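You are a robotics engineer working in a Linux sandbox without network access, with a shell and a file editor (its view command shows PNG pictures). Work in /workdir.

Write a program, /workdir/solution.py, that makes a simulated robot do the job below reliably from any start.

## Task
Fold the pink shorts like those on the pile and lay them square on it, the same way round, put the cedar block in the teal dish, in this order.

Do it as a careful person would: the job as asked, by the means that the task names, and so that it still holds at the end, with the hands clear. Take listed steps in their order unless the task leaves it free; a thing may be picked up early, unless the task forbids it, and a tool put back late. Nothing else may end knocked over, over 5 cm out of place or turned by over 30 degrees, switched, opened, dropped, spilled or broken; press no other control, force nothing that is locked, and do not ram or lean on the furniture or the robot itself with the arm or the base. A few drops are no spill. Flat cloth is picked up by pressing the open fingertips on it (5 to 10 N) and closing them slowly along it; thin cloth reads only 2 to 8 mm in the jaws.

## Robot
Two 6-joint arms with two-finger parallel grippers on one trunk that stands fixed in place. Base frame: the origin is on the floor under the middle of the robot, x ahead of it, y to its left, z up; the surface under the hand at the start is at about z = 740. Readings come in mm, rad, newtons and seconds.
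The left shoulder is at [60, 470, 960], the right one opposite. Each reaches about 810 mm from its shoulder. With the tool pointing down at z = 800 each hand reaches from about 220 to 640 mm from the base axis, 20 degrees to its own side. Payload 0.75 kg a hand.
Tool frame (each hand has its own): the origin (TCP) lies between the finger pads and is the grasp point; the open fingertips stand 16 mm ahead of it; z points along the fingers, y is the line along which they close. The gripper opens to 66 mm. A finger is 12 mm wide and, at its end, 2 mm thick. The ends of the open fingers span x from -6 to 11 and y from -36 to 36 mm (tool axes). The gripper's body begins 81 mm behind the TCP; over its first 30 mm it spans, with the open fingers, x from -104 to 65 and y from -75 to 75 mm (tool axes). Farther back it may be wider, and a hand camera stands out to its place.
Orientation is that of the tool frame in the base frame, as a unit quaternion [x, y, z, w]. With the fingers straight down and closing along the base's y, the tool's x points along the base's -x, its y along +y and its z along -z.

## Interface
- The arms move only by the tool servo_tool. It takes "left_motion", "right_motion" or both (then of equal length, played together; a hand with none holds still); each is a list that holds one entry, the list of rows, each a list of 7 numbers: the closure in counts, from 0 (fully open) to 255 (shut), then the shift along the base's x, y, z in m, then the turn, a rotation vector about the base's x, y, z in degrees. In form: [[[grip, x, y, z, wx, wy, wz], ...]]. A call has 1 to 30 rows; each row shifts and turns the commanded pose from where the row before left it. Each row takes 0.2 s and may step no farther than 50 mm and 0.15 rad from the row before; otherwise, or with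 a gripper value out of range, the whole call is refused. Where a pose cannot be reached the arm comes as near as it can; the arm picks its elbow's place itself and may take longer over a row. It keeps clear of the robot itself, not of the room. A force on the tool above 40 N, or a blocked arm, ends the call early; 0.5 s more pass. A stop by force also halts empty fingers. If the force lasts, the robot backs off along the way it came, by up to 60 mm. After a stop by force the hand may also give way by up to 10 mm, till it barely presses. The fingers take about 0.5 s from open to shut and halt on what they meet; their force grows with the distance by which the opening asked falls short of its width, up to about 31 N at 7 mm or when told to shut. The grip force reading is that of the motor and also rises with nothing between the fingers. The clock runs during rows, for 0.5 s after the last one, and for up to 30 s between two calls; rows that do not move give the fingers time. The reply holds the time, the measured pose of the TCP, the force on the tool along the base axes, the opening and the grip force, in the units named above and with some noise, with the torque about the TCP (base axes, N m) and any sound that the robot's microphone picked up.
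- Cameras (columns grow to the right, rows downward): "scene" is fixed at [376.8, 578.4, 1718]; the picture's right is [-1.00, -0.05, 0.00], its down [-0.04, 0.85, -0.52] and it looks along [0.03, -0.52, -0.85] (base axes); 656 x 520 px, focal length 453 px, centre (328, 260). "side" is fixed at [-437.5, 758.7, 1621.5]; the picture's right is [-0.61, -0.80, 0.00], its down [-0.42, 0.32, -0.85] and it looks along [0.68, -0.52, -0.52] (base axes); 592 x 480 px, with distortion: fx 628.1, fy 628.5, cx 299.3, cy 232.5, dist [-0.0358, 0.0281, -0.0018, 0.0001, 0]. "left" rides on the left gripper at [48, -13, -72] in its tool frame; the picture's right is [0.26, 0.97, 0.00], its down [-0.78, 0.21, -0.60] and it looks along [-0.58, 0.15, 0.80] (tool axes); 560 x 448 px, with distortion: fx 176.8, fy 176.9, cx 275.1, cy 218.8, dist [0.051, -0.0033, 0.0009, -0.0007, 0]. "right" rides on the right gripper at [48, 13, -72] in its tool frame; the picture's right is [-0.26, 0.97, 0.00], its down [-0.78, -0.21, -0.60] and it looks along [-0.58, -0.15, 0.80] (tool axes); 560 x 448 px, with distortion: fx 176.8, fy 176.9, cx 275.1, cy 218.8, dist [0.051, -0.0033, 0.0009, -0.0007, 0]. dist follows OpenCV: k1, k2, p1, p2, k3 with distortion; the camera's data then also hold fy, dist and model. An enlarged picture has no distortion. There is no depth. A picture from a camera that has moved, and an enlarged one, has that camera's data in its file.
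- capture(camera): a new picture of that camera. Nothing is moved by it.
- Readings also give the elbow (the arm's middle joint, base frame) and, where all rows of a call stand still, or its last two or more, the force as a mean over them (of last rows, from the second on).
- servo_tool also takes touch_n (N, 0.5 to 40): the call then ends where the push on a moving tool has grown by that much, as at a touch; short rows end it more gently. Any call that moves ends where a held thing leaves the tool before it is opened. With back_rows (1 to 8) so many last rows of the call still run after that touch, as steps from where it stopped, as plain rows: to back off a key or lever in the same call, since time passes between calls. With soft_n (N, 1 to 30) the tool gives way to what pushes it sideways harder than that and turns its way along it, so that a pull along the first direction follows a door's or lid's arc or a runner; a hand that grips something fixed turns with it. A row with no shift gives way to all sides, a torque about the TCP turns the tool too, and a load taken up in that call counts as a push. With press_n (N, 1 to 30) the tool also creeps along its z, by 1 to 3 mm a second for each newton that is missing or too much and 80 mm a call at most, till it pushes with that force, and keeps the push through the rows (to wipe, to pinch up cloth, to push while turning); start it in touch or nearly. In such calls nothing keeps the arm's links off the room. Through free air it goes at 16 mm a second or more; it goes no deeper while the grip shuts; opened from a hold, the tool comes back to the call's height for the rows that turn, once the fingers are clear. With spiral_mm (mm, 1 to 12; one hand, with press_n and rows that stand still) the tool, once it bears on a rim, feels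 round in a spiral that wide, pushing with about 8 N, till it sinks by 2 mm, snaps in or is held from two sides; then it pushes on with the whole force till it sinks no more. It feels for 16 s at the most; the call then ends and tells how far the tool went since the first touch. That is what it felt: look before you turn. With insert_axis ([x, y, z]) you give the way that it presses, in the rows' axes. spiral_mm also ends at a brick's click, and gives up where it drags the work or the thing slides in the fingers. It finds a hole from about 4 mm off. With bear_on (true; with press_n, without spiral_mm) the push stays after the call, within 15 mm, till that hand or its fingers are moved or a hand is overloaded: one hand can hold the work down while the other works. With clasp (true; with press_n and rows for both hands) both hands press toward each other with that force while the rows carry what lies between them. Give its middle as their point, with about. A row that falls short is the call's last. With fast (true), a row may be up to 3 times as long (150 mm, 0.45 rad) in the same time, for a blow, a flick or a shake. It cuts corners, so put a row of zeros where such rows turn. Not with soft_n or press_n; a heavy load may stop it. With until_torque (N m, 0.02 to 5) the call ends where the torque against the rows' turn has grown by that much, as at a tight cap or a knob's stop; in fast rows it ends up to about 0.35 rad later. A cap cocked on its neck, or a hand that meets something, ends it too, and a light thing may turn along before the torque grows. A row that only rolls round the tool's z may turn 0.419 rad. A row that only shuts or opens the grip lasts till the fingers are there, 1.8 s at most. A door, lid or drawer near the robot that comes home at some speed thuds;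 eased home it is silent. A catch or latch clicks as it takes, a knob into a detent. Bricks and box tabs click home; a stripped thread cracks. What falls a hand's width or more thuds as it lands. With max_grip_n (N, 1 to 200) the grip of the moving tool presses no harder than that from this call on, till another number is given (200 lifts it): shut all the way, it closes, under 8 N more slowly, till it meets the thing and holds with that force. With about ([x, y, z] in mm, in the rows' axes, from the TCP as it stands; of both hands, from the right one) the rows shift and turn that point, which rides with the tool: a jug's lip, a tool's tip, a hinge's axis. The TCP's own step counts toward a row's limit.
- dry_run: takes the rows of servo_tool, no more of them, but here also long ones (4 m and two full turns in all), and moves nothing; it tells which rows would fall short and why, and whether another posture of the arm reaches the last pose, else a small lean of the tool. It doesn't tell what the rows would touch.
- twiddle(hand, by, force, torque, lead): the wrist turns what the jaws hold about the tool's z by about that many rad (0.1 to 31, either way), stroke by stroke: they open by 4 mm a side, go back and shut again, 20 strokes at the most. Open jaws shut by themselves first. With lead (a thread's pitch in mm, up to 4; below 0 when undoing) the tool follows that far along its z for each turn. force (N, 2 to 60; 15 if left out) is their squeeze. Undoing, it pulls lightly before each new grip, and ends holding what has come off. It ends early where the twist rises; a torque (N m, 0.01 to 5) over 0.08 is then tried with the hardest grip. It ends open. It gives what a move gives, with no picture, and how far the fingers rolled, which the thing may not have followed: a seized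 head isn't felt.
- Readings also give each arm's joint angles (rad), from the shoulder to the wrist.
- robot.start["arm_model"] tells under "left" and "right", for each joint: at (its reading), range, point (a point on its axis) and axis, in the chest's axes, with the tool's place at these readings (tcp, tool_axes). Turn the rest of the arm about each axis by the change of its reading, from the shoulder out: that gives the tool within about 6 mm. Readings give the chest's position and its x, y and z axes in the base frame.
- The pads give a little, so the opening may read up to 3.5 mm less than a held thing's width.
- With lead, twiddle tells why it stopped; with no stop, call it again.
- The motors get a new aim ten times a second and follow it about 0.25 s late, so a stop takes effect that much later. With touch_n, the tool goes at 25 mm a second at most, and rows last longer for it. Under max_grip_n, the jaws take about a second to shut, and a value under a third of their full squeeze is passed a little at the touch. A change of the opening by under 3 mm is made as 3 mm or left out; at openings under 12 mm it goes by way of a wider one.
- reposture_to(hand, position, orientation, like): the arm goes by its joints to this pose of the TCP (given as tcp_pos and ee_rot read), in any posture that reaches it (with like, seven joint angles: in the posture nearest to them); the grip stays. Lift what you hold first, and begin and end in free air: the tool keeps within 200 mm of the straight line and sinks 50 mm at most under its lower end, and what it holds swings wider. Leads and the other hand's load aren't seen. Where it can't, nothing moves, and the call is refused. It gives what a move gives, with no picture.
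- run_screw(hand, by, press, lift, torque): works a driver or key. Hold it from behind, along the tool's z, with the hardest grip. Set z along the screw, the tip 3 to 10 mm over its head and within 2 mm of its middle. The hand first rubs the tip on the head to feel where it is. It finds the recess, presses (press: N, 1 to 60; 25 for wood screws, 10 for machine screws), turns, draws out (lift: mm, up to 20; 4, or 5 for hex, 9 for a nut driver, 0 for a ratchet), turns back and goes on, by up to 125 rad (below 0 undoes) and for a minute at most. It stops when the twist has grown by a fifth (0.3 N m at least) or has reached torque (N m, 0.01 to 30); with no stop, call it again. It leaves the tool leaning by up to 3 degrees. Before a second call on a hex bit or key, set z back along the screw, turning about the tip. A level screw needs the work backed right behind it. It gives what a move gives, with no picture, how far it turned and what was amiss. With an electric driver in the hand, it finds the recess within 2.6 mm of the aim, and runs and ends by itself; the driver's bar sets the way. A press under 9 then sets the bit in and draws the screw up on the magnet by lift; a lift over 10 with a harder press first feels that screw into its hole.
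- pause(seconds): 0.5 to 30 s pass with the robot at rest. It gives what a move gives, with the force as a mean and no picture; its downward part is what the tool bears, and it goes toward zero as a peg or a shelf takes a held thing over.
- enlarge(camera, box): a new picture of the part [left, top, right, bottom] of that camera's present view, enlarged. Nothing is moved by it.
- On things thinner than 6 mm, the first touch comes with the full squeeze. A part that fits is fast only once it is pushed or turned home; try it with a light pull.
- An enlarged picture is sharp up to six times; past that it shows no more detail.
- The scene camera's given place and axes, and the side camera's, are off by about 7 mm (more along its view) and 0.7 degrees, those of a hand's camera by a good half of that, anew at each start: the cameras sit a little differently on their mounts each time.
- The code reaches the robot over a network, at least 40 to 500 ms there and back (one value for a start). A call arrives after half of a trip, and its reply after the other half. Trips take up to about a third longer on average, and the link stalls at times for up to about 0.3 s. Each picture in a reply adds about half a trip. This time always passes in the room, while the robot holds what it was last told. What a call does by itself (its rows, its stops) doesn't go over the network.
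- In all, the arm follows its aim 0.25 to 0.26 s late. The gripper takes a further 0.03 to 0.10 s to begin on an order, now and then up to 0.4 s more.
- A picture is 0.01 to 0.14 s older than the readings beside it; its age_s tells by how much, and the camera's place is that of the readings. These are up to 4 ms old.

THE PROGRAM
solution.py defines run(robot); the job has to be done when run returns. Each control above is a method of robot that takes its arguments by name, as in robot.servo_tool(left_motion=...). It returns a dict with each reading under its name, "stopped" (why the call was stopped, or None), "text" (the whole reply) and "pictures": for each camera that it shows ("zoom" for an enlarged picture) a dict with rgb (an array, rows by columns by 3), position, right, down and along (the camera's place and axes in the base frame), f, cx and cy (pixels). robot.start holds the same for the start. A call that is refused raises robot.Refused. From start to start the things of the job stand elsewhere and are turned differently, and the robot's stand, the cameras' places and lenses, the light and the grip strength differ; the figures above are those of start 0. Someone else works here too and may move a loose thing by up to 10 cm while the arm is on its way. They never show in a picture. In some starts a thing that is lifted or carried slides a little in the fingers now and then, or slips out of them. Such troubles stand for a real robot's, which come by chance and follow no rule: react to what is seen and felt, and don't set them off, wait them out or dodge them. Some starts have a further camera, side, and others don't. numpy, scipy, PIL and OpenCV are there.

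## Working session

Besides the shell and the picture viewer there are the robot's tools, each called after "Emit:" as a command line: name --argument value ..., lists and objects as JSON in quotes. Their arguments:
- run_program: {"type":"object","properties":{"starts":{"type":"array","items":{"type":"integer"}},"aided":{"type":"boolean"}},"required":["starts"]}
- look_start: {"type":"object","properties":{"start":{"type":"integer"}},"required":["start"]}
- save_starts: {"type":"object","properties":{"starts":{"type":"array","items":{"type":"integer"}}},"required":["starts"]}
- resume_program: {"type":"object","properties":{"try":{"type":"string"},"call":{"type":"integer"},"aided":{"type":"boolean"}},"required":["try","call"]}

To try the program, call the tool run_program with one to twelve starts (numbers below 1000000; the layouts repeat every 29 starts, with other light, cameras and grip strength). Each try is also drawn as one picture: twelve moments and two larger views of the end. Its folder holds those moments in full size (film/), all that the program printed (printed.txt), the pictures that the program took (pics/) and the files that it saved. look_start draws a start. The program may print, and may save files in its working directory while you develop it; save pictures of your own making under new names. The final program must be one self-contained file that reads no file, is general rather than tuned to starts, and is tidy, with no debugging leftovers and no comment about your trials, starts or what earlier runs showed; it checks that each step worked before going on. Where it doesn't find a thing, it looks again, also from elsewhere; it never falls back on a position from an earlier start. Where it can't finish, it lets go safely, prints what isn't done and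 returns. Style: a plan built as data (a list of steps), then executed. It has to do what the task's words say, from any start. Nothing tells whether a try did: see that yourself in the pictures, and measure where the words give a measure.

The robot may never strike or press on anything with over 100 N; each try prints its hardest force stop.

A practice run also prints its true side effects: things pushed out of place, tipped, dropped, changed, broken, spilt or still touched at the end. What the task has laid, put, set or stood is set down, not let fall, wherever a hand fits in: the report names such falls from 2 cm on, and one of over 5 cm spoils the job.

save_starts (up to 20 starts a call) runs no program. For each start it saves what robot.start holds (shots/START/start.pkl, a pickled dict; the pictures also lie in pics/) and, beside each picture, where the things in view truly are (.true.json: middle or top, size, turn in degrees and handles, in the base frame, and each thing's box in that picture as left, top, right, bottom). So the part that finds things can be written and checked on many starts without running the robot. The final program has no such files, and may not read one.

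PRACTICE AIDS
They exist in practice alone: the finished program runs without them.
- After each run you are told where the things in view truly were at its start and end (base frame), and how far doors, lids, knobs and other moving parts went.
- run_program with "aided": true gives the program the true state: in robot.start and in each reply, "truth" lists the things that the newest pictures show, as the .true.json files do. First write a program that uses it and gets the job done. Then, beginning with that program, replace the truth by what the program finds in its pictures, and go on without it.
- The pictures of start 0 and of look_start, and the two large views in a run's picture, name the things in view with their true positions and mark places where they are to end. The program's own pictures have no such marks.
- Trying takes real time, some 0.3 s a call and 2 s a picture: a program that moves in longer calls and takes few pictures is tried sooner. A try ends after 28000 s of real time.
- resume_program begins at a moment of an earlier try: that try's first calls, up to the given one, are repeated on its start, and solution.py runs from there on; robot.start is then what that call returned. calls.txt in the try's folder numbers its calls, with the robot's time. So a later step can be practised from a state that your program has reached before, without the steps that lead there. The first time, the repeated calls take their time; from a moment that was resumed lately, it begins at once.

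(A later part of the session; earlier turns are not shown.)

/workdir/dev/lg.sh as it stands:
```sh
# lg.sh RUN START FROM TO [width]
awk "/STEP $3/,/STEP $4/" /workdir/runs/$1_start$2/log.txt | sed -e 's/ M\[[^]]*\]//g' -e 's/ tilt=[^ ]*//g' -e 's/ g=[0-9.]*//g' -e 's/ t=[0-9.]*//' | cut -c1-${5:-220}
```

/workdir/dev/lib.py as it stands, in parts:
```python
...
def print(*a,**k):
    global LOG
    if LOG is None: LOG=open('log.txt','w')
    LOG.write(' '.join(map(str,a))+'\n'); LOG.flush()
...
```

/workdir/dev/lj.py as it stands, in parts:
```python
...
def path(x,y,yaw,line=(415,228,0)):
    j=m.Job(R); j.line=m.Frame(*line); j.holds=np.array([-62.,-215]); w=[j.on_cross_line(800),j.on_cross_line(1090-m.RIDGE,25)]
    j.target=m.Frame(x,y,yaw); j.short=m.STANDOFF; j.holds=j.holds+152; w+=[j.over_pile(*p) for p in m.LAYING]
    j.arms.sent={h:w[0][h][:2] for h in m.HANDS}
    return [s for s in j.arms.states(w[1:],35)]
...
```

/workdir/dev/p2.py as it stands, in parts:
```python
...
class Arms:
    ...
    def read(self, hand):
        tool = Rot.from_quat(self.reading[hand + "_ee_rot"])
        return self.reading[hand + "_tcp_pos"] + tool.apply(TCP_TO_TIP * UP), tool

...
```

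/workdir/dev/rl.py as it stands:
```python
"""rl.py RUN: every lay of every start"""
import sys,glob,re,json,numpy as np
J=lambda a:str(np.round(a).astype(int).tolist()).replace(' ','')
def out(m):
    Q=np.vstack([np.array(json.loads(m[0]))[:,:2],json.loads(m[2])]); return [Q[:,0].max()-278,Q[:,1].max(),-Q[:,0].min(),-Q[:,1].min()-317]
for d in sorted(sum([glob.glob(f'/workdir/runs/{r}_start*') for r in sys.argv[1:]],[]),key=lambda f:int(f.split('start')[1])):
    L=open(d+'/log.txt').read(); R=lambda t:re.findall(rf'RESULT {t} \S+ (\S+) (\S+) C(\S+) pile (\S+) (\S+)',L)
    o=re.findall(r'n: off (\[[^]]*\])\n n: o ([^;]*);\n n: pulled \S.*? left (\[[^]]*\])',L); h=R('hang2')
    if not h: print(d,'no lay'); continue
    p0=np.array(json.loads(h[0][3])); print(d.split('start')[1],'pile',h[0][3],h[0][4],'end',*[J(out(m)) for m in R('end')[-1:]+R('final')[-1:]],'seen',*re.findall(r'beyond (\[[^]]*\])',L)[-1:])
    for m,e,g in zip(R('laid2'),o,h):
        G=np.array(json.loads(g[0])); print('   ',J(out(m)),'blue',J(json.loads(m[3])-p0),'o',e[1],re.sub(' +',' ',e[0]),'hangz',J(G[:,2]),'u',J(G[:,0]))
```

```bash
cd /workdir; python3 dev/rl.py 040; grep -h "FIND JOINED\|slit\|retreat" runs/040_start*/log.txt | cut -c1-70 | paste - - - | cut -c1-150; bash dev/lg.sh 040 241 centre_shorts END 200 | grep -v "press:"
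```

```text
232 pile [365,-211] 3.0 end [-6,-2,-12,5] [-4,-2,-10,7] seen [-8.  4.  2.  0.]
    [-9,-4,-39,7] blue [0,0] o 1 -10 1.0 [ 8 0 -4 -12 -7 16 -11 -10] hangz [67,63,18,30,17] u [263,283,295,345,302]
    [-5,-3,-28,5] blue [-2,0] o 0 -5 -1.2 [ 10 -3 -4 -6 -6 11 -7 -11] hangz [60,56,9,25,21] u [275,286,300,342,322]
233 pile [389,-198] 9.0 end [-10,4,-8,1] [-10,3,-7,3] seen [-7. 15. -3. -2.]
    [-11,4,-40,1] blue [0,0] o -2 -4 2.5 [ 0 -2 -4 -3 -1 -18 -9] hangz [64,37,23,24,29] u [240,265,308,348,337]
238 pile [386,-220] 8.0 end [7,-2,0,1] [8,-10,1,7] seen [ 2. -1.  4. -3.]
    [5,-26,-27,19] blue [-2,-1] o 1 -28 -0.5 [ -1 -11 -4 -38 -29 39 0 1] hangz [68,77,-2,41,18] u [277,282,323,372,369]
    [6,-3,-27,1] blue [-3,-1] o 1 -4 -1.0 [ 0 -13 -4 -15 -6 0 0 4] hangz [64,72,-2,38,21] u [281,290,323,363,348]
/workdir/runs/040_start241 no lay
245 pile [372,-211] 7.0 end [-4,3,-5,9] [-6,-2,-6,15] seen [-4.  2.  0.  3.]
    [-3,3,-36,8] blue [-1,0] o -1 -5 1.2 [ 2 -6 -4 -13 -4 -12 -4] hangz [74,58,18,28,25] u [275,280,289,343,320]
247 pile [394,-223] 7.0 end [2,3,-11,2] [2,0,-10,6] seen [-6.  1. -3.  1.]
    [1,-22,-37,22] blue [-2,0] o 1 -25 -1.1 [ -2 -3 -4 -27 -27 39 -2 -3] hangz [38,50,5,26,15] u [268,299,275,352,338]
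    [2,-2,-29,2] blue [-4,-1] o -0 -6 0.1 [ -3 -6 -4 -13 -10 3 -4 -4] hangz [40,47,-2,26,23] u [262,286,293,351,336]
249 pile [397,-209] 9.0 end [3,4,-7,0] [4,1,-8,2] seen [-3.  8. -2. -6.]
    [-3,-18,-40,12] blue [-1,0] o -0 -13 1.4 [ 0 -8 -4 -12 -12 25 -5 -6] hangz [63,37,5,21,13] u [252,256,307,357,344]
    [4,-6,-48,0] blue [-3,-1] o 1 -2 -0.2 [ 2 -8 -4 2 -1 7 -3 -3] hangz [58,33,0,20,18] u [256,246,314,353,355]
251 pile [379,-204] 11.0 end [-1,-13,-19,-10] [-2,-15,-18,-6] seen [ -3.  -8.  -5. -10.]
    [-4,-14,-39,-10] blue [-2,0] o 2 1 -0.3 [ 1 -6 -4 -11 -9 -14 -2 -1] hangz [67,39,21,36,26] u [265,285,297,356,351]
252 pile [367,-220] 7.0 end [-3,-2,-21,-2] [-4,-4,-20,3] seen [-1.  5. -3. -3.]
    [-11,-7,-47,1] blue [0,0] o -0 -6 2.4 [ 0 0 -4 -12 -5 4 -11 -11] hangz [63,30,39,40,41] u [273,295,329,372,356]
    [-4,-6,-43,-3] blue [0,0] o 3 -1 0.0 [ 6 -2 -4 -2 -1 -3 -6] hangz [65,32,37,35,42] u [277,290,322,355,348]
255 pile [394,-199] 9.0 end [1,-2,-15,-10] [0,-5,-14,-7] seen [-1. -1.  3. -7.]
    [-1,-3,-28,-10] blue [-2,-1] o 1 -1 0.3 [ -2 -7 -4 -12 -7 -10 -4 -2] hangz [77,44,10,17,3] u [239,262,293,348,326]
257 pile [389,-215] 8.0 end [8,9,-16,2] [5,8,-17,3] seen [ 1. 14.  8.  4.]
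    [8,-9,-46,16] blue [-1,0] o -1 -18 1.2 [ -5 -4 -4 -15 27] hangz [81,72,1,12,0] u [259,288,277,342,322]
    [8,8,-47,3] blue [-3,0] o -1 -2 -2.6 [-4 -5 -4 4 7] hangz [83,75,0,13,6] u [268,288,281,333,312]
258 pile [402,-200] 10.0 end [6,7,-7,-1] [9,6,-5,4] seen [-2.  9. -2. -6.]
    [2,-6,-40,9] blue [-2,0] o 1 -13 -0.8 [ 1 -2 -4 -17 -21 16 -2 -7] hangz [51,51,3,31,19] u [257,282,295,354,362]
    [5,5,-42,-2] blue [-4,-1] o 1 -3 -0.9 [ 3 -4 -4 -8 -8 2 -2 -8] hangz [48,51,-1,30,17] u [279,291,303,351,348]
 FIND JOINED [668.7,83.6,1.0,39.6,12.1,2.5,-8.5]  0.84 0.66 l[-0.1,-0.	 slit 56.4 -6.0	 n: retreat [66 86];
 FIND JOINED [671.7,74.1,6.0,46.2,12.7,-1.9,-5.2]  0.88 0.78 l[-0.1,-0	 slit 62.5 1.0	 n: retreat [59 77];
 FIND JOINED [716.8,84.0,5.1,44.3,9.8,-1.1,-6.7]  0.88 0.68 l[0.6,-0.4	 slit 53.8 -2.0	 n: retreat [78 74];
 FIND JOINED [673.4,78.5,6.0,44.2,13.6,-1.3,-4.6]  0.88 0.75 l[-0.2,-0	 slit 75.3 0.0	 n: retreat [-1 69];
 FIND JOINED [639.9,64.4,4.4,44.4,11.3,-4.5,0.6]  0.8 0.49 l[-0.3,0.1,	 FIND JOINED [667.9,78.4,4.1,39.4,11.6,0.9,-8.4]  0.9 0.67 l[-0.3,0.0,	 slit 80
 n: retreat [78 76];	 FIND JOINED [711.6,82.1,6.5,45.5,11.6,-0.8,-10.8]  0.9 0.74 l[0.3,-0.	 slit 62.1 -2.0
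 n: retreat [76 67];	 FIND JOINED [713.2,83.2,7.9,45.8,8.1,-0.8,-9.2]  0.9 0.76 l[0.4,-0.2,	 slit 59.5 -1.0
 n: retreat [71 75];	 FIND JOINED [708.6,85.2,7.9,47.7,8.2,-0.9,-7.4]  0.89 0.76 l[0.1,-0.1	 slit 60.3 0.0
 n: retreat [64 50];	 FIND JOINED [676.3,87.8,5.1,43.5,15.0,-2.0,-6.0]  0.84 0.66 l[-0.4,0.	 slit 57.8 -3.0
 n: retreat [78 62];	 FIND JOINED [660.9,72.4,5.6,47.7,12.4,-0.5,-5.3]  0.88 0.67 l[-0.1,0.	 slit 57.6 1.0
 n: retreat [64 78];	 FIND JOINED [664.2,74.9,6.1,44.1,12.1,0.5,-9.5]  0.87 0.64 l[0.0,-0.2	 slit 63.5 -1.0
 n: retreat [71 75];	 FIND JOINED [719.1,83.8,6.6,45.0,8.7,-1.6,-5.8]  0.88 0.7 l[0.3,-0.3,	 slit 62.7 -1.0
 n: retreat [61 77];		
STEP centre_shorts W=22
10 slide:659 l[421,173,854] e[-7,4,2] F[-9,8,0] w=66.0 a[-0.0,0.6,-0.1] r[421,-192,853] e[-7,-2,1] F[-6,-4,2] w=66.0 a[0.3,0.5,-0.1] 
14 slide:663 l[399,234,742] e[2,-11,13] F[7,-10,11] w=65.1 a[-1.7,-1.6,-1.4] r[440,-127,742] e[6,-8,11] F[-8,-11,15] w=66.0 a[0.7,-0.8,-0.7] 
15 slide:664 l[398,251,772] e[-9,6,-8] F[0,0,-7] w=66.0 a[0.2,1.5,-0.1] r[435,-126,766] e[-8,-7,-15] F[-1,0,-7] w=66.0 a[-0.7,1.5,0.2] 
16 overlook:618 l[330,211,1054] e[0,1,-6] F[0,-1,-4] w=66.0 a[0.5,1.2,0.1] r[330,-210,1053] e[0,0,-7] F[1,0,-6] w=66.0 a[-0.5,0.8,0.3] 
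 FIND SHORTS [656.4,82.9,6.7]  0.87 0.79 l[-0.2,0.1,0.1,0.1,2.6,3.9]off[-3,4,8] r[0.2,-0.2,-0.1,-1.9,-2.2,-0.3]off[-2,-8,-6]
STEP join_legs W=101
 n: gaps [26.5 29.5];
21 slide:659 l[249,192,861] e[0,2,9] F[1,-2,6] w=66.0 a[-0.5,-0.4,0.3] r[281,-124,854] e[-4,-5,2] F[-7,-8,0] w=66.0 a[-0.4,-0.0,-0.1] 
25 slide:663 l[258,151,742] e[4,6,12] F[-6,14,24] w=66.0 a[-0.6,-0.1,1.9] r[288,-78,741] e[7,-7,11] F[-5,-12,16] w=66.0 a[0.5,-0.4,-1.7] 
26 slide:664 l[257,153,772] e[-7,8,-7] F[-1,1,-7] w=66.0 a[0.7,0.7,-0.2] r[284,-79,769] e[-7,-9,-12] F[-1,-1,-7] w=66.0 a[-1.2,0.9,0.0] 
STEP take_middle W=146
27 take_middle:703 l[535,140,888] e[-4,3,-4] F[-7,7,3] w=66.0 a[0.2,0.7,-0.4] r[255,6,870] e[-1,-3,-2] F[-9,-17,-1] w=66.0 a[-0.1,-0.3,-0.3] 
 FIND JOINED [673.4,78.5,6.0,44.2,13.6,-1.3,-4.6]  0.88 0.75 l[-0.2,-0.4,0.4,2.0,-1.8,-3.7]off[5,10,-5] r[-0.0,-0.7,0.8,-5.8,-1.0,6.7]off[-4,-9,-1]
 slit 75.3 0.0
 SNAP pressed 36 [[199,-235,742],[145,291,743],[639,272,745],[676,-121,749]] [666,74,744] 756.0
37 pinch:505 l[634,67,747] e[1,0,13] F[-8,8,12] w=4.6 a[-0.8,-1.0,-0.9] r[261,34,741] e[2,0,13] F[1,0,14] w=8.1 a[1.4,-0.4,-0.9] 
 SNAP shut 39 [[203,-212,749],[159,301,743],[650,243,745],[681,-97,749]] [662,73,760] 777.0
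40 take_middle:718 l[627,77,760] e[-8,2,-23] F[17,-17,-9] w=4.6 a[0.7,1.6,-0.8] r[278,26,874] e[0,-8,-21] F[0,0,-8] w=3.1 a[-2.0,0.7,-0.5] 
 n: retreat [-1 69];
 SNAP test 45 [[175,-131,755],[159,301,743],[650,243,745],[660,-89,751]] [655,82,771] 890.0
46 spread_legs:733 l[629,72,747] e[3,1,13] F[-11,11,15] w=4.6 a[-0.4,-0.4,-0.7] 
47 spread_legs:734 l[626,63,747] e[0,-7,13] F[-5,3,11] w=65.8 a[-0.8,-1.1,-1.8] 
48 spread_legs:735 l[342,419,1020] e[2,-1,0] F[8,-2,1] w=66.0 a[-0.6,0.4,-0.0] 
49 spread_legs:737 r[255,59,746] e[1,-6,4] F[-6,-16,12] w=3.1 a[-0.1,0.1,-0.4] 
50 spread_legs:738 r[252,67,748] e[-3,1,6] F[6,15,9] w=65.6 a[1.2,-0.2,-0.4] 
51 spread_legs:739 r[251,57,831] e[-4,-9,-21] F[0,1,-7] w=66.0 a[-1.8,0.8,-0.1] 
52 slide:659 l[264,94,853] e[-3,7,2] F[-5,10,0] w=66.0 a[0.6,0.1,-0.2] r[287,-121,846] e[-3,-1,-6] F[8,11,-3] w=66.0 a[-0.4,0.5,-0.2] 
56 slide:663 l[266,86,743] e[-1,1,12] F[-3,6,17] w=65.6 a[-1.0,-0.4,-0.3] r[293,-185,741] e[-7,20,10] F[5,17,9] w=64.7 a[2.2,-0.8,0.7] 
57 slide:664 l[270,94,769] e[-8,9,-11] F[-2,0,-7] w=66.0 a[1.1,0.8,-0.2] r[303,-211,775] e[-7,-6,-6] F[-2,-1,-7] w=66.0 a[-0.3,1.1,-0.2] 
58 slide:659 l[269,162,848] e[-1,1,-4] F[8,-10,-4] w=66.0 a[-0.1,0.4,0.2] r[295,-92,853] e[-2,-4,0] F[-8,-11,0] w=66.0 a[0.3,0.2,-0.1] 
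62 slide:663 l[248,206,743] e[6,-9,13] F[8,-11,17] w=65.1 a[-2.2,-1.6,0.7] r[284,-147,742] e[2,8,11] F[5,8,9] w=65.3 a[1.9,-1.2,-0.3] 
63 slide:664 l[245,222,776] e[-8,7,-4] F[-2,0,-8] w=66.0 a[0.6,0.7,-0.0] r[285,-161,774] e[-7,-7,-8] F[-1,0,-7] w=66.0 a[-0.7,1.1,0.1] 
 SNAP spread 64 [[164,-226,742],[135,337,741],[621,260,745],[641,-130,749]] [633,62,747] 768.0
65 overlook:618 l[327,209,1058] e[-3,-1,-2] F[-4,4,-6] w=66.0 a[-0.0,0.9,0.3] r[329,-210,1053] e[-1,0,-7] F[0,0,-6] w=66.0 a[-0.5,1.0,0.2] 
 FIND SHORTS [631.6,61.1,3.9]  0.8 0.58 l[-0.0,0.3,-0.7,-0.3,2.6,5.1]off[-3,3,10] r[-0.1,-0.5,-0.3,0.4,-2.8,1.8]off[1,-8,-4]
 n: gaps [28. 31.];
70 slide:659 l[232,190,859] e[2,0,7] F[1,-1,4] w=66.0 a[-0.6,-0.6,0.5] r[253,-127,857] e[2,-3,5] F[1,1,4] w=66.0 a[0.1,-0.4,-0.3] 
74 slide:663 l[235,149,742] e[4,6,13] F[-5,14,27] w=66.0 a[-0.2,-0.3,2.2] r[253,-81,741] e[5,-8,12] F[-4,-13,19] w=66.0 a[0.1,-0.4,-1.7] 
75 slide:664 l[235,150,773] e[-6,8,-6] F[0,1,-8] w=66.0 a[0.8,1.0,-0.0] r[251,-81,770] e[-7,-9,-10] F[-1,-1,-7] w=66.0 a[-1.0,0.6,-0.2] 
76 take_middle:703 l[509,123,889] e[-5,5,-3] F[-8,9,1] w=66.0 a[0.0,1.1,-0.2] r[228,3,871] e[-2,-4,-1] F[-8,-15,0] w=66.0 a[-0.5,-0.3,-0.3] 
 FIND JOINED [639.9,64.4,4.4,44.4,11.3,-4.5,0.6]  0.8 0.49 l[-0.3,0.1,0.3,-0.7,-0.6,-1.7]off[2,10,-2] r[-0.3,-0.5,0.1,0.4,-0.4,3.8]off[2,-7,-4]
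PRINT Could not take the shorts by their middle line: the shorts are not to be seen with their legs together.
 SNAP failed 82 [[163,-177,741],[121,283,735],[614,260,745],[641,-131,749]] [633,63,746] 776.0
83 clear_hands:1159 l[509,122,891] e[-4,4,-12] F[-5,5,-4] w=66.0 a[0.4,1.2,-0.5] r[228,5,892] e[-1,-3,-9] F[-4,-7,-4] w=66.0 a[-1.2,0.2,-0.0] 
84 travel:458 l[343,419,1022] e[3,-1,2] F[10,-2,2] w=66.0 a[-0.4,-0.0,0.4] r[340,-417,1021] e[0,3,1] F[4,1,-4] w=66.0 a[0.7,0.8,-0.4] 
STEP return_pile W=611
STEP return_dish W=611
 SNAP final 85 [[163,-177,741],[121,283,735],[614,260,745],[641,-131,749]] [633,63,746] 776.0
 RESULT final HR,HL,WL,WR,S [[1,177,-31],[8,639,-37],[495,564,-27],[481,173,-23],[494,366,-26]] 4.0 C[[495,564],[8,639],[2,174],[481,173]] pile [335,-496] 6.0
86 clear_hands:1159 l[342,420,1022] e[2,0,2] F[10,-3,3] w=66.0 a[-0.4,0.2,0.3] r[340,-418,1021] e[0,2,1] F[4,2,-2] w=66.0 a[0.6,0.8,-0.3] 
87 travel:458 l[341,420,1022] e[1,0,2] F[9,-4,2] w=66.0 a[-0.4,0.2,0.3] r[340,-418,1021] e[0,2,1] F[4,1,-2] w=66.0 a[0.6,0.8,-0.3] 
PRINT Not done: take the shorts by their middle line; fold the shorts in half; find the halved shorts; slide the pile within reach of both hands; find the cross line of the shorts; take the shorts by 
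```

```bash
cd /workdir; python3 dev/mv.py pack 4 400 040 end
```

```text
(no output)
```

View /workdir/dev/v.png

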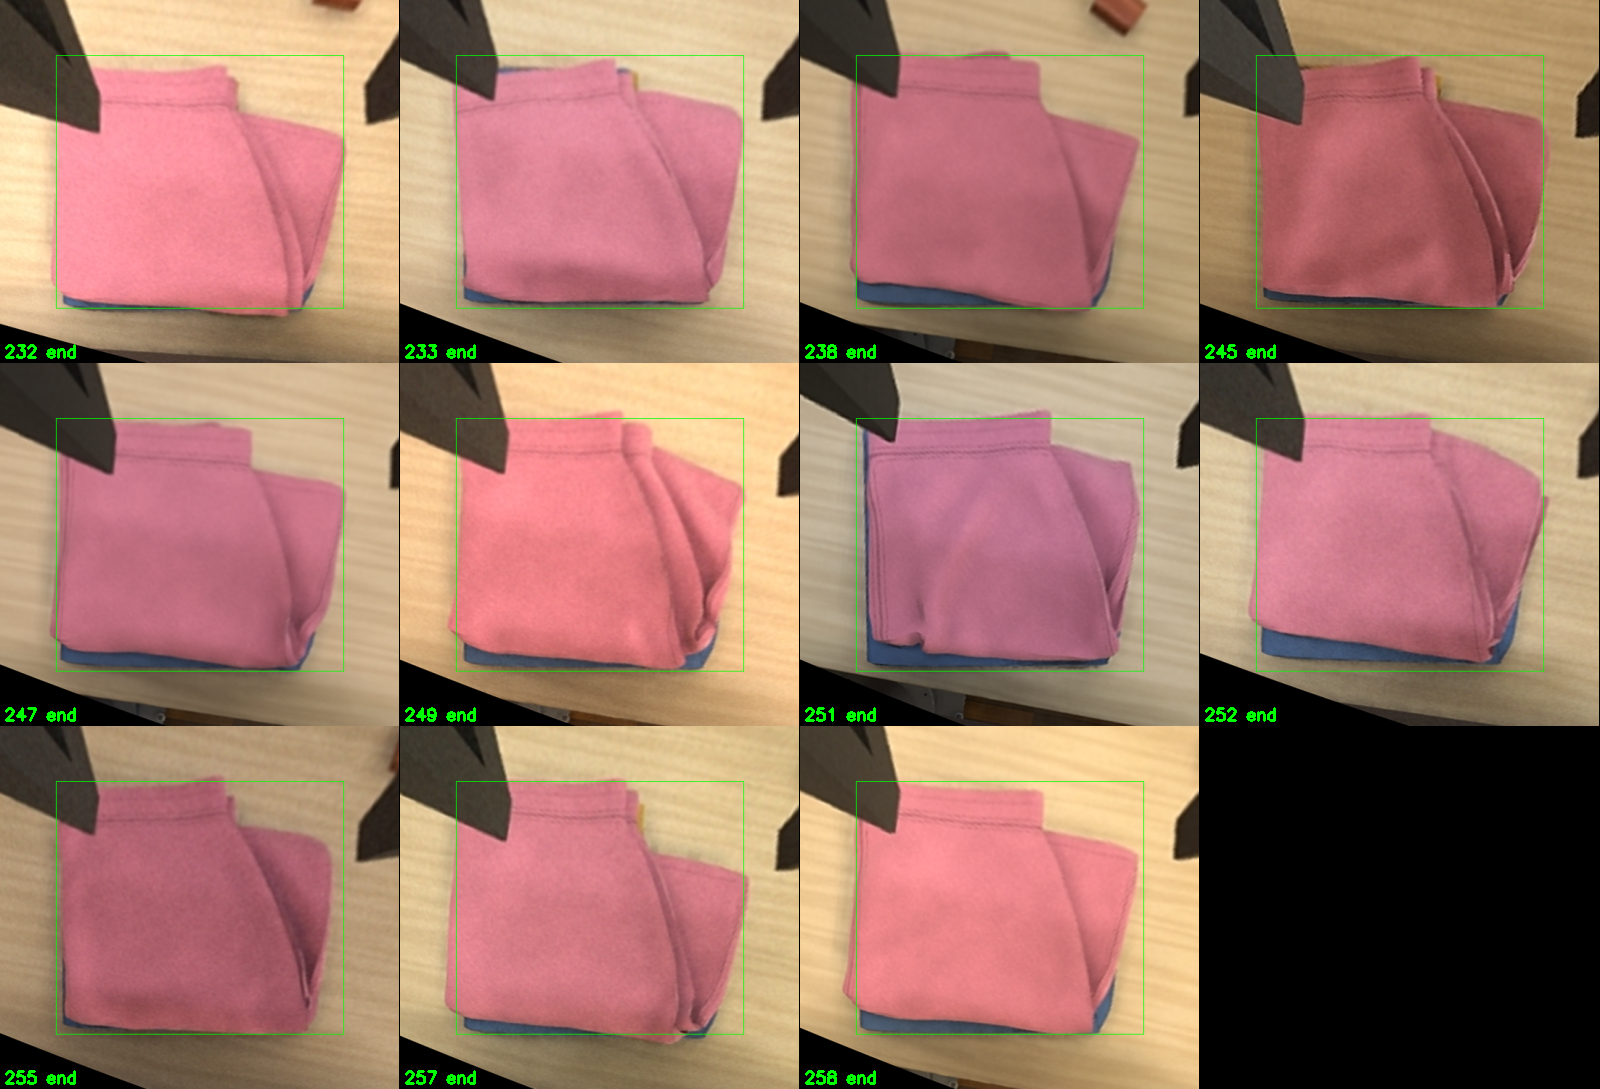

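```bash
cd /workdir/dev; python3 pin3.py 040 | cut -c1-60,95-200; echo;  python3 pin3.py 033 035 031 030 029 028 2>&1 | cut -c1-60,95-200 | head -60; grep -n "near_tool = " p3_0*.py | cut -c1-150
```

```text
040_start241   ret -1 69    slit  75.3   0.0 tilt   1.2   2.0  -1.2 pos [258.  31. 742.] e [-1. -3. 13.] dy   3 F [ -3. -10.  18.] [ 1.  0. 14.] Mx -1.13 -0.47 w 8.1
040_start233   ret 59 77    slit  62.5   1.0 tilt   1.2   2.4   2.4 pos [258.  29. 747.] e [ 1. -1. 15.] dy   4 F [ -5. -12.  22.] [ -5. -12.  18.] Mx -1.06  0.12 w 4
040_start258   ret 61 77    slit  62.7  -1.0 tilt   1.6   2.7   0.2 pos [307.  33. 745.] e [ 2.  0. 15.] dy   3 F [-3. -6. 19.] [ 2.  0. 15.] Mx -1.09 -0.24 w 6.3
040_start251   ret 64 50    slit  60.3   0.0 tilt   1.6   2.4   1.8 pos [297.  24. 745.] e [ 2. -1. 15.] dy   5 F [ -7. -12.  19.] [-4. -7. 13.] Mx -0.81  0.23 w 5.4
040_start255   ret 64 78    slit  57.6   1.0 tilt   1.1   2.7  -0.0 pos [246.  30. 744.] e [ 1. -3. 13.] dy   3 F [-2. -6. 18.] [ 1.  1. 16.] Mx -0.98 -0.15 w 3.8
040_start232   ret 66 86    slit  56.4  -6.0 tilt   2.3   3.9   0.6 pos [253.  69. 746.] e [ 3. -3. 15.] dy   5 F [ -6. -14.  20.] [ 4.  5. 14.] Mx -1.04 -0.25 w 4.3
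040_start249   ret 71 75    slit  59.5  -1.0 tilt   1.7   1.8   1.8 pos [301.  21. 744.] e [ 2.  0. 14.] dy   3 F [ -5. -10.  18.] [ 4.  5. 15.] Mx -0.71 -0.32 w 4.0
040_start257   ret 71 75    slit  63.5  -1.0 tilt   1.5   2.8  -5.5 pos [250.  28. 739.] e [ 1. -2. 13.] dy   3 F [ -6. -12.  18.] [ -4. -11.  14.] Mx -0.71  0.25 w 4
040_start247   ret 76 67    slit  62.1  -2.0 tilt   0.3   0.4  -2.5 pos [299.  32. 739.] e [ 2. -3. 13.] dy   3 F [ -6. -12.  18.] [-4. -7. 14.] Mx -0.46  0.00 w 4.0
040_start238   ret 78 74    slit  53.8  -2.0 tilt   2.0   2.4  -3.5 pos [301.  41. 740.] e [-1. -1. 15.] dy   3 F [ -6. -12.  16.] [ -5. -14.  12.] Mx -0.70  0.31 w 4
040_start245   ret 78 76    slit  80.0  -5.0 tilt   0.6   1.3  -2.0 pos [254.  42. 741.] e [ 3. -1. 13.] dy   4 F [ -5. -13.  19.] [ 5.  9. 15.] Mx -0.62 -0.21 w 4.2
040_start252   ret 78 62    slit  57.8  -3.0 tilt   0.7   1.0  -4.0 pos [262.  43. 738.] e [ 3. -1. 13.] dy   3 F [ -5. -13.  18.] [ -3. -10.  14.] Mx -0.69  0.11 w 3

Traceback (most recent call last):
  File "/workdir/dev/pin3.py", line 8, in <module>
    L=open(d+'/log.txt').read()
      ~~~~^^^^^^^^^^^^^^
FileNotFoundError: [Errno 2] No such file or directory: '/wo
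p3_023.py:85:        near_tool = turn(T["tilt"], line.u) * inward(near, line.yaw)
p3_025.py:85:        near_tool = turn(T["tilt"], line.u) * inward(near, line.yaw)
p3_026.py:93:        near_tool = turn(2.5, line.u) * inward(near, line.yaw)
p3_032.py:96:        near_tool = turn(2.5, line.u) * inward(near, line.yaw)
p3_033.py:96:        near_tool = turn(2.5, line.u) * inward(near, line.yaw)
p3_037.py:96:        near_tool = turn(1.0, line.u) * inward(near, line.yaw)
p3_038.py:105:        near_tool = turn(1.0, line.u) * inward(near, line.yaw)
p3_039.py:106:        near_tool = turn(1.0, line.u) * inward(near, line.yaw)
```

```bash
cd /workdir; cat > dev/pv3.py <<'E'
import sys,glob,re,cv2,numpy as np
ims=[]
for a in sys.argv[1:]:
    r,s=a.split('/'); d=f'/workdir/runs/{r}_start{s}'; L=open(d+'/log.txt').read(); caps=[int(l.split()[0]) for l in open(d+'/calls.txt') if 'capture' in l]; al=[f for f in sorted(glob.glob(f'{d}/pics/*.png')) if '/000_' not in f]; F=dict(zip(caps,al)); row=[]
    for t in('pressed','shut','test'):
        im=cv2.imread(F[int(re.search(rf'SNAP {t} (\d+)',L)[1])]); im=im[90:390,90:490] if t!='test' else cv2.resize(im,(400,300)); im=np.ascontiguousarray(im); cv2.putText(im,f'{a} {t}',(4,292),0,.55,(0,255,0),2); row.append(im)
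    ims.append(np.vstack(row))
cv2.imwrite('/workdir/dev/v.png',np.hstack(ims))
E
python3 dev/pv3.py 040/241 039/6 039/9 038/6
```

```text
(no output)
```

View /workdir/dev/v.png

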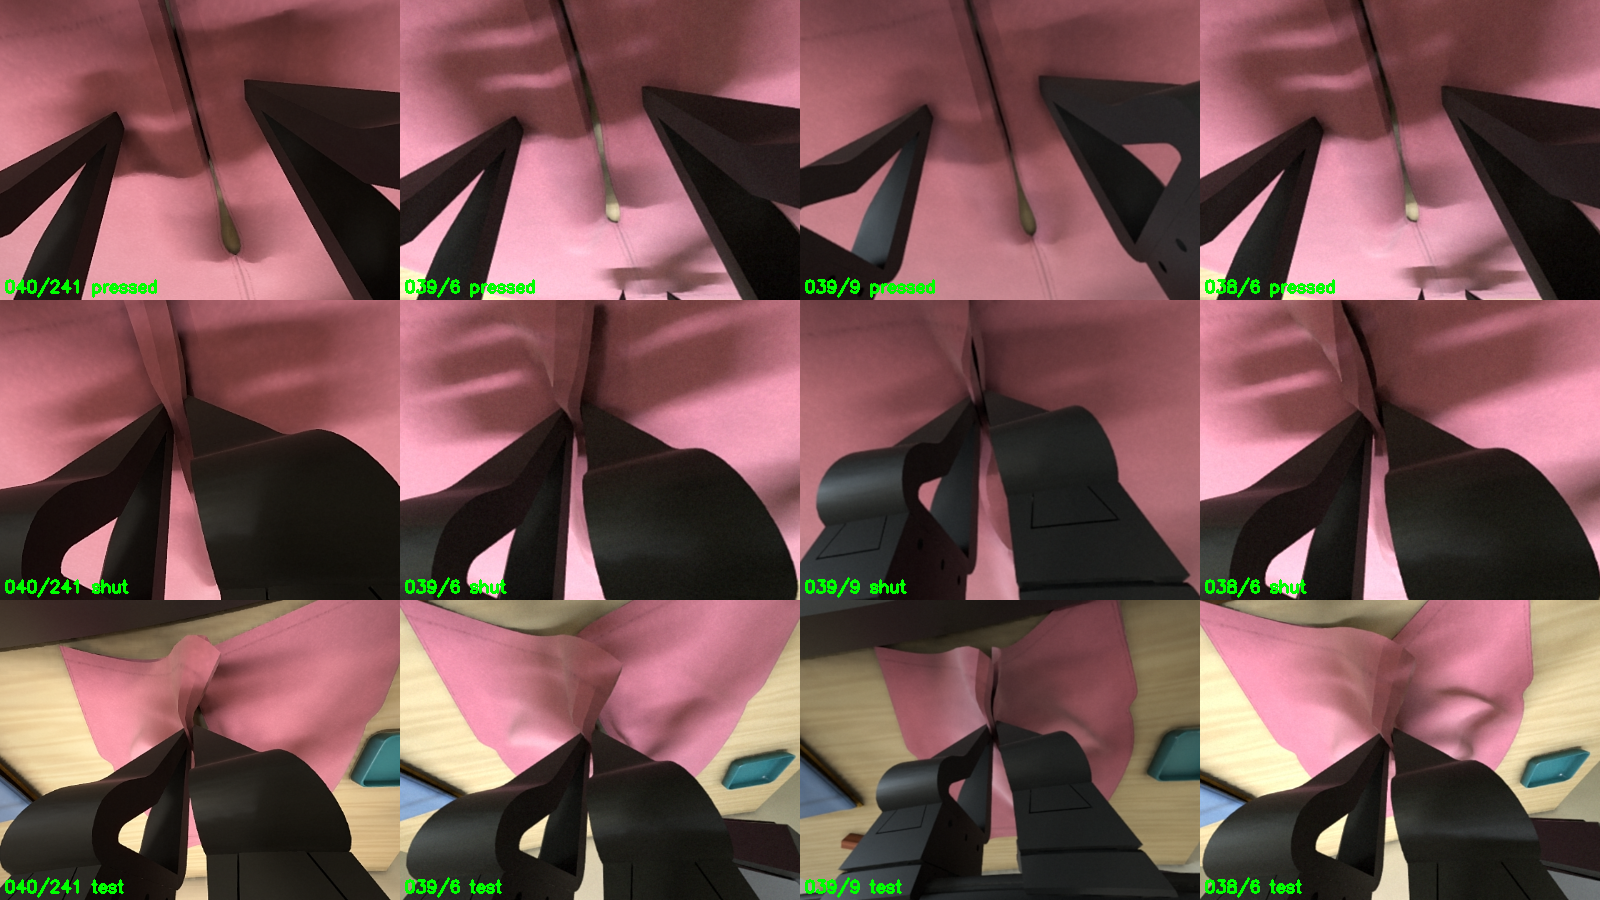

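```bash
cd /workdir/dev; cat > pin4.py <<'E'
import glob,re,json,sys,os,numpy as np
np.set_printoptions(precision=1,suppress=True,linewidth=200)
rows=[]
for d in sorted(sum([glob.glob(f'/workdir/runs/{r}_start*') for r in sys.argv[1:]],[])):
    if not os.path.exists(d+'/log.txt'): continue
    L=open(d+'/log.txt').read()
    if 'retreat' not in L or 'SNAP shut' not in L or 'slit 2.0' in L: continue
    T=L[L.index('STEP take_middle'):]; S=lambda t:np.array(json.loads(re.search(rf'SNAP {t} \d+ (\S+)',T)[1])); P,Q,W=S('pressed'),S('shut'),S('test'); T=T[:T.index('SNAP test')]
    pat=r' r(\[\S+\]) e(\S+) F(\S+) w=(\S+) g=\S+ M(\S+) a(\S+) tilt=(\S+)'
    A=[[np.array(json.loads(x),float) for x in m] for m in re.findall(pat,T)]; k=len(re.findall(pat,T[:T.index('SNAP pressed')])); pr,sh,up=A[k-1],A[k],A[k+1]
    rows.append((W[1,1]-P[1,1],f"{d.split('/')[-1]:13} HL {(Q-P)[1]} {(W-P)[1,1]:4d} HR {(Q-P)[0]} {(W-P)[0,1]:4d} tilt {pr[6]:4.1f} {sh[6]:4.1f} x {pr[0][0]:.0f} ez {pr[1][2]:.0f} dy {sh[0][1]-pr[0][1]:2.0f} Fz {pr[2][2]:.0f} Mx {pr[4][0]:5.2f} w {sh[3]} {up[3]}"))
for r in sorted(rows)[::-1]: print(r[1])
E
python3 pin4.py 033 035 036 037 038 039 040
```

```text
033_start62   HL [16 15  1]   15 HR [-2 33 12]  145 tilt  3.0  4.0 x 286 ez 15 dy  2 Fz 17 Mx -0.87 w 3.8 3.8
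033_start39   HL [ 9 11  1]   11 HR [-11  32   2]  161 tilt  3.1  3.3 x 307 ez 15 dy  1 Fz 20 Mx -0.97 w 3.4 3.4
040_start241  HL [14 10  0]   10 HR [ 4 23  7]  104 tilt  1.2  2.3 x 258 ez 13 dy  3 Fz 18 Mx -1.13 w 8.1 3.1
039_start6    HL [12  1  6]    1 HR [-10  36  11]  119 tilt  0.7  1.2 x 305 ez 13 dy  2 Fz 16 Mx -0.22 w 6.5 3.1
039_start203  HL [17  0 11]  -82 HR [ 1 32 10]   75 tilt  2.4  3.4 x 247 ez 18 dy  3 Fz 23 Mx -1.13 w 3.4 3.4
033_start34   HL [14  0  8]  -91 HR [-2 37 11]   92 tilt  3.4  4.8 x 241 ez 13 dy  4 Fz 18 Mx -0.92 w 4.1 4.1
038_start87   HL [13 -3 10]  -93 HR [-4 35 10]   89 tilt  2.3  3.6 x 241 ez 17 dy  5 Fz 21 Mx -1.12 w 6.6 4.2
037_start145  HL [13 -4 13]  -93 HR [ 0 37  7]   97 tilt  2.5  3.6 x 242 ez 17 dy  4 Fz 23 Mx -1.27 w 4.0 4.0
036_start21   HL [11 -2  8]  -93 HR [ 3 22 13]   82 tilt  0.4  1.2 x 251 ez 14 dy  4 Fz 18 Mx  0.11 w 7.3 3.4
033_start29   HL [ 12 -10  12]  -93 HR [-2 36 10]   86 tilt  2.4  4.1 x 240 ez 17 dy  7 Fz 24 Mx -1.25 w 4.3 4.3
040_start232  HL [13 -5 12]  -94 HR [-3 33  5]  115 tilt  2.3  3.1 x 253 ez 15 dy  5 Fz 20 Mx -1.04 w 4.3 4.3
037_start108  HL [12 -9 13]  -94 HR [-2 32  9]   86 tilt  0.4  1.4 x 230 ez 14 dy  4 Fz 19 Mx -0.82 w 4.4 4.4
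036_start3    HL [13 -3 10]  -94 HR [-12  42  14]  124 tilt  2.8  3.4 x 245 ez 12 dy  3 Fz 15 Mx -0.78 w 3.5 3.5
036_start80   HL [16  2  5]  -95 HR [-3 37 12]  117 tilt  1.3  2.2 x 242 ez 13 dy  3 Fz 18 Mx -0.83 w 4.3 4.3
037_start100  HL [12 -4 10]  -96 HR [-5 28 10]   94 tilt  0.7  1.9 x 246 ez 13 dy  4 Fz 19 Mx -0.67 w 4.1 3.7
035_start21   HL [15 -4 12]  -96 HR [-3 36  7]  110 tilt  1.8  2.9 x 257 ez 14 dy  5 Fz 20 Mx -0.77 w 3.9 3.9
040_start255  HL [13  0 10]  -98 HR [-6 33 10]   97 tilt  1.1  2.0 x 246 ez 13 dy  3 Fz 18 Mx -0.98 w 3.8 3.8
037_start78   HL [13 -7 10]  -98 HR [ 1 24  9]   88 tilt  0.9  1.7 x 252 ez 12 dy  3 Fz 17 Mx -0.40 w 3.7 3.6
037_start63   HL [14 -2  9]  -98 HR [ 0 35 14]  115 tilt  1.0  1.5 x 253 ez 13 dy  2 Fz 15 Mx -0.42 w 4.2 4.2
036_start89   HL [ 11 -15  11] -101 HR [-10  31  11]   88 tilt -0.9 -0.5 x 237 ez 16 dy  4 Fz 21 Mx  0.00 w 4.1 4.0
033_start16   HL [16 -1 12] -101 HR [-6 38 10]  113 tilt  1.1  2.3 x 251 ez 13 dy  6 Fz 19 Mx -1.05 w 4.3 4.3
040_start245  HL [13 -1  9] -102 HR [-1 31 11]   92 tilt  0.6  1.9 x 254 ez 13 dy  4 Fz 19 Mx -0.62 w 4.2 4.2
038_start2    HL [13 -8 13] -102 HR [-6 30  8]   77 tilt  1.5  2.8 x 248 ez 17 dy  6 Fz 22 Mx -1.07 w 3.5 3.5
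036_start34   HL [13 -8 12] -102 HR [-5 37  9]  103 tilt  2.0  3.1 x 245 ez 13 dy  5 Fz 18 Mx -0.85 w 4.2 4.2
033_start40   HL [14 -3 11] -102 HR [-10  34  11]  114 tilt  2.6  3.8 x 250 ez 13 dy  4 Fz 17 Mx -0.90 w 8.4 4.1
036_start114  HL [13 -7 12] -104 HR [-7 27 13]   72 tilt  0.1  0.7 x 245 ez 14 dy  5 Fz 18 Mx  0.20 w 3.4 3.4
037_start142  HL [ 15 -11  14] -105 HR [-6 29  1]  105 tilt  1.5  2.0 x 308 ez 16 dy  1 Fz 19 Mx -1.00 w 5.2 5.1
036_start93   HL [ 8 -5  7] -105 HR [ 1 20 14]   92 tilt -1.4 -0.9 x 294 ez 11 dy  3 Fz 14 Mx  0.15 w 3.4 3.4
033_start11   HL [14 -7 12] -105 HR [ 0 19  3]   86 tilt  2.9  3.8 x 255 ez 14 dy  3 Fz 17 Mx -0.93 w 6.6 6.4
038_start161  HL [14 -7 13] -106 HR [-1 32 13]  102 tilt  1.6  2.4 x 252 ez 13 dy  2 Fz 16 Mx -0.57 w 4.3 4.3
038_start92   HL [14 -4 12] -107 HR [ 0 33 13]   92 tilt  1.0  1.7 x 244 ez 13 dy  4 Fz 17 Mx -0.55 w 4.2 4.2
038_start44   HL [ 9 -8 12] -107 HR [-14  36  12]  116 tilt  0.4  0.6 x 284 ez 13 dy  2 Fz 17 Mx -0.26 w 4.0 4.0
036_start40   HL [13 -5 11] -107 HR [-11  35  10]  113 tilt  1.1  2.2 x 250 ez 13 dy  3 Fz 18 Mx -0.88 w 4.1 3.8
036_start16   HL [12 -3 11] -107 HR [-4 35 10]   95 tilt  0.1  0.9 x 251 ez 13 dy  4 Fz 17 Mx -0.15 w 6.0 3.6
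037_start58   HL [ 12 -10  11] -108 HR [-6 34  8]   90 tilt  0.8  1.5 x 243 ez 16 dy  4 Fz 18 Mx -0.82 w 3.9 3.9
037_start132  HL [ 13 -10  11] -108 HR [-9 33  7]  101 tilt  1.2  2.8 x 239 ez 13 dy  7 Fz 19 Mx -0.93 w 4.1 4.0
040_start252  HL [11 -6 12] -109 HR [ 1 17  8]   84 tilt  0.7  1.5 x 262 ez 13 dy  3 Fz 18 Mx -0.69 w 3.5 3.5
040_start258  HL [ 13 -13  14] -110 HR [-14  37   2]  113 tilt  1.6  2.3 x 307 ez 15 dy  3 Fz 19 Mx -1.09 w 6.3 5.5
040_start251  HL [10 -7 15] -110 HR [-10  26  11]   79 tilt  1.6  2.4 x 297 ez 15 dy  5 Fz 19 Mx -0.81 w 5.4 4.6
038_start12   HL [ 12 -13  14] -111 HR [-9 32  5]  103 tilt  1.7  2.7 x 265 ez 17 dy  3 Fz 22 Mx -1.13 w 3.9 3.9
039_start14   HL [ 12 -11  12] -112 HR [-1 29 10]  101 tilt  0.4  0.8 x 252 ez 13 dy  3 Fz 19 Mx -0.51 w 4.1 3.8
038_start14   HL [11 -8 11] -112 HR [-1 31 11]  105 tilt  0.3  0.8 x 252 ez 13 dy  3 Fz 17 Mx -0.44 w 3.8 3.8
033_start42   HL [13 -6 12] -112 HR [-1 29  9]  118 tilt  2.4  3.1 x 268 ez 13 dy  3 Fz 19 Mx -0.77 w 8.5 5.6
040_start257  HL [ 12 -12  12] -114 HR [-1 31 10]   95 tilt  1.5  2.5 x 250 ez 13 dy  3 Fz 18 Mx -0.71 w 4.5 4.2
038_start6    HL [11  0  6] -114 HR [-9 36 10]  116 tilt  0.6  1.2 x 309 ez 13 dy  3 Fz 16 Mx -0.26 w 7.0 4.8
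040_start249  HL [  9 -18  16] -115 HR [-2 24  7]  108 tilt  1.7  1.9 x 301 ez 14 dy  3 Fz 18 Mx -0.71 w 4.0 4.0
040_start238  HL [ 12 -15  14] -115 HR [-4 32 10]  115 tilt  2.0  2.5 x 301 ez 15 dy  3 Fz 16 Mx -0.70 w 4.2 4.0
039_start200  HL [ 13 -23  13] -115 HR [-2 21 11]  101 tilt  2.0  2.4 x 297 ez 16 dy  2 Fz 20 Mx -0.98 w 4.1 4.1
036_start10   HL [  8 -15  14] -115 HR [-6 30  4]  107 tilt  0.8  1.4 x 289 ez 13 dy  4 Fz 16 Mx -0.63 w 4.2 3.9
039_start55   HL [ 13 -13  14] -116 HR [-3 19  7]   89 tilt  1.8  2.7 x 304 ez 16 dy  4 Fz 19 Mx -1.00 w 3.6 3.6
039_start223  HL [13 -9 12] -116 HR [-6 36 11]  134 tilt  0.8  1.8 x 265 ez 13 dy  4 Fz 16 Mx -0.57 w 4.3 4.1
037_start74   HL [ 13 -10  13] -116 HR [-6 35 11]  118 tilt  0.2  1.0 x 262 ez 13 dy  3 Fz 18 Mx -0.41 w 3.8 3.8
039_start9    HL [ 12 -15  14] -117 HR [-4 29  6]  103 tilt  0.8  2.0 x 259 ez 13 dy  4 Fz 20 Mx -1.03 w 4.0 4.0
038_start55   HL [ 12 -12  14] -117 HR [-1 17  8]   82 tilt  1.7  2.5 x 302 ez 16 dy  5 Fz 19 Mx -0.94 w 5.0 4.6
036_start83   HL [13 -8  8] -118 HR [ 5 23 14]   79 tilt  0.1  0.5 x 247 ez 12 dy  4 Fz 15 Mx  0.13 w 3.4 3.4
035_start10   HL [  9 -15  15] -118 HR [-3 29  5]   99 tilt  2.7  3.5 x 292 ez 14 dy  5 Fz 18 Mx -0.86 w 4.2 4.2
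040_start247  HL [  9 -12  13] -119 HR [-16  34  13]  106 tilt  0.3  0.8 x 299 ez 13 dy  3 Fz 18 Mx -0.46 w 4.0 4.0
040_start233  HL [ 14 -11  14] -119 HR [-7 32  2]  112 tilt  1.2  2.1 x 258 ez 15 dy  4 Fz 22 Mx -1.06 w 4.0 4.0
038_start129  HL [  8 -12  12] -120 HR [-6 35  9]   93 tilt  0.5  1.7 x 252 ez 13 dy  4 Fz 17 Mx -0.64 w 3.9 3.9
037_start131  HL [  8 -12  13] -120 HR [-7 25 12]  102 tilt  0.1  0.9 x 298 ez 13 dy  4 Fz 17 Mx -0.02 w 9.0 3.2
037_start106  HL [  8 -16  15] -120 HR [ 2 14  3]   70 tilt  1.6  2.9 x 297 ez 16 dy  4 Fz 22 Mx -1.08 w 4.9 4.4
039_start129  HL [  6 -14  12] -122 HR [-8 35  6]  106 tilt  0.6  1.9 x 254 ez 13 dy  5 Fz 18 Mx -0.69 w 3.9 3.9
039_start229  HL [ 12 -16  14] -123 HR [-3 33  5]  108 tilt  1.6  2.8 x 304 ez 15 dy  6 Fz 19 Mx -0.87 w 4.3 4.3
039_start218  HL [  9 -18  14] -125 HR [-15  35   7]  102 tilt  1.3  2.3 x 278 ez 13 dy  3 Fz 19 Mx -0.94 w 5.5 4.7
036_start49   HL [ 11 -15  12] -125 HR [-4 34  9]  118 tilt  0.7  1.6 x 258 ez 12 dy  4 Fz 16 Mx -0.19 w 3.9 3.8
033_start45   HL [ 11 -13  13] -127 HR [-3 31  9]  109 tilt  1.2  1.9 x 249 ez 13 dy  3 Fz 15 Mx -0.83 w 3.8 3.8
039_start216  HL [ 12 -14  13] -128 HR [-6 35  6]  107 tilt  1.0  1.8 x 262 ez 13 dy  5 Fz 19 Mx -0.52 w 4.2 4.2
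038_start9    HL [ 12 -18  14] -129 HR [-2 26  9]  123 tilt  1.4  2.0 x 256 ez 13 dy  3 Fz 16 Mx -1.01 w 4.2 4.2
035_start49   HL [ 12 -13  13] -129 HR [-3 37 12]  111 tilt  1.9  3.3 x 259 ez 12 dy  5 Fz 20 Mx -0.98 w 4.0 4.0
033_start38   HL [ 12 -17  13] -129 HR [-2 20  1]  118 tilt  2.9  3.7 x 258 ez 15 dy  3 Fz 16 Mx -1.01 w 12.8 8.1
037_start136  HL [ 12 -13  12] -131 HR [-2 32 10]  105 tilt  1.0  1.8 x 253 ez 12 dy  4 Fz 16 Mx -0.33 w 6.1 4.1
038_start165  HL [11 -9  1] -136 HR [ 2 30 12]  115 tilt  1.1  1.9 x 259 ez 12 dy  4 Fz 17 Mx -0.36 w 6.5 6.1
033_start65   HL [16  9  8] -157 HR [-4 28  4]   25 tilt  3.2  4.3 x 313 ez 13 dy  3 Fz 20 Mx -0.87 w 2.9 2.9
```

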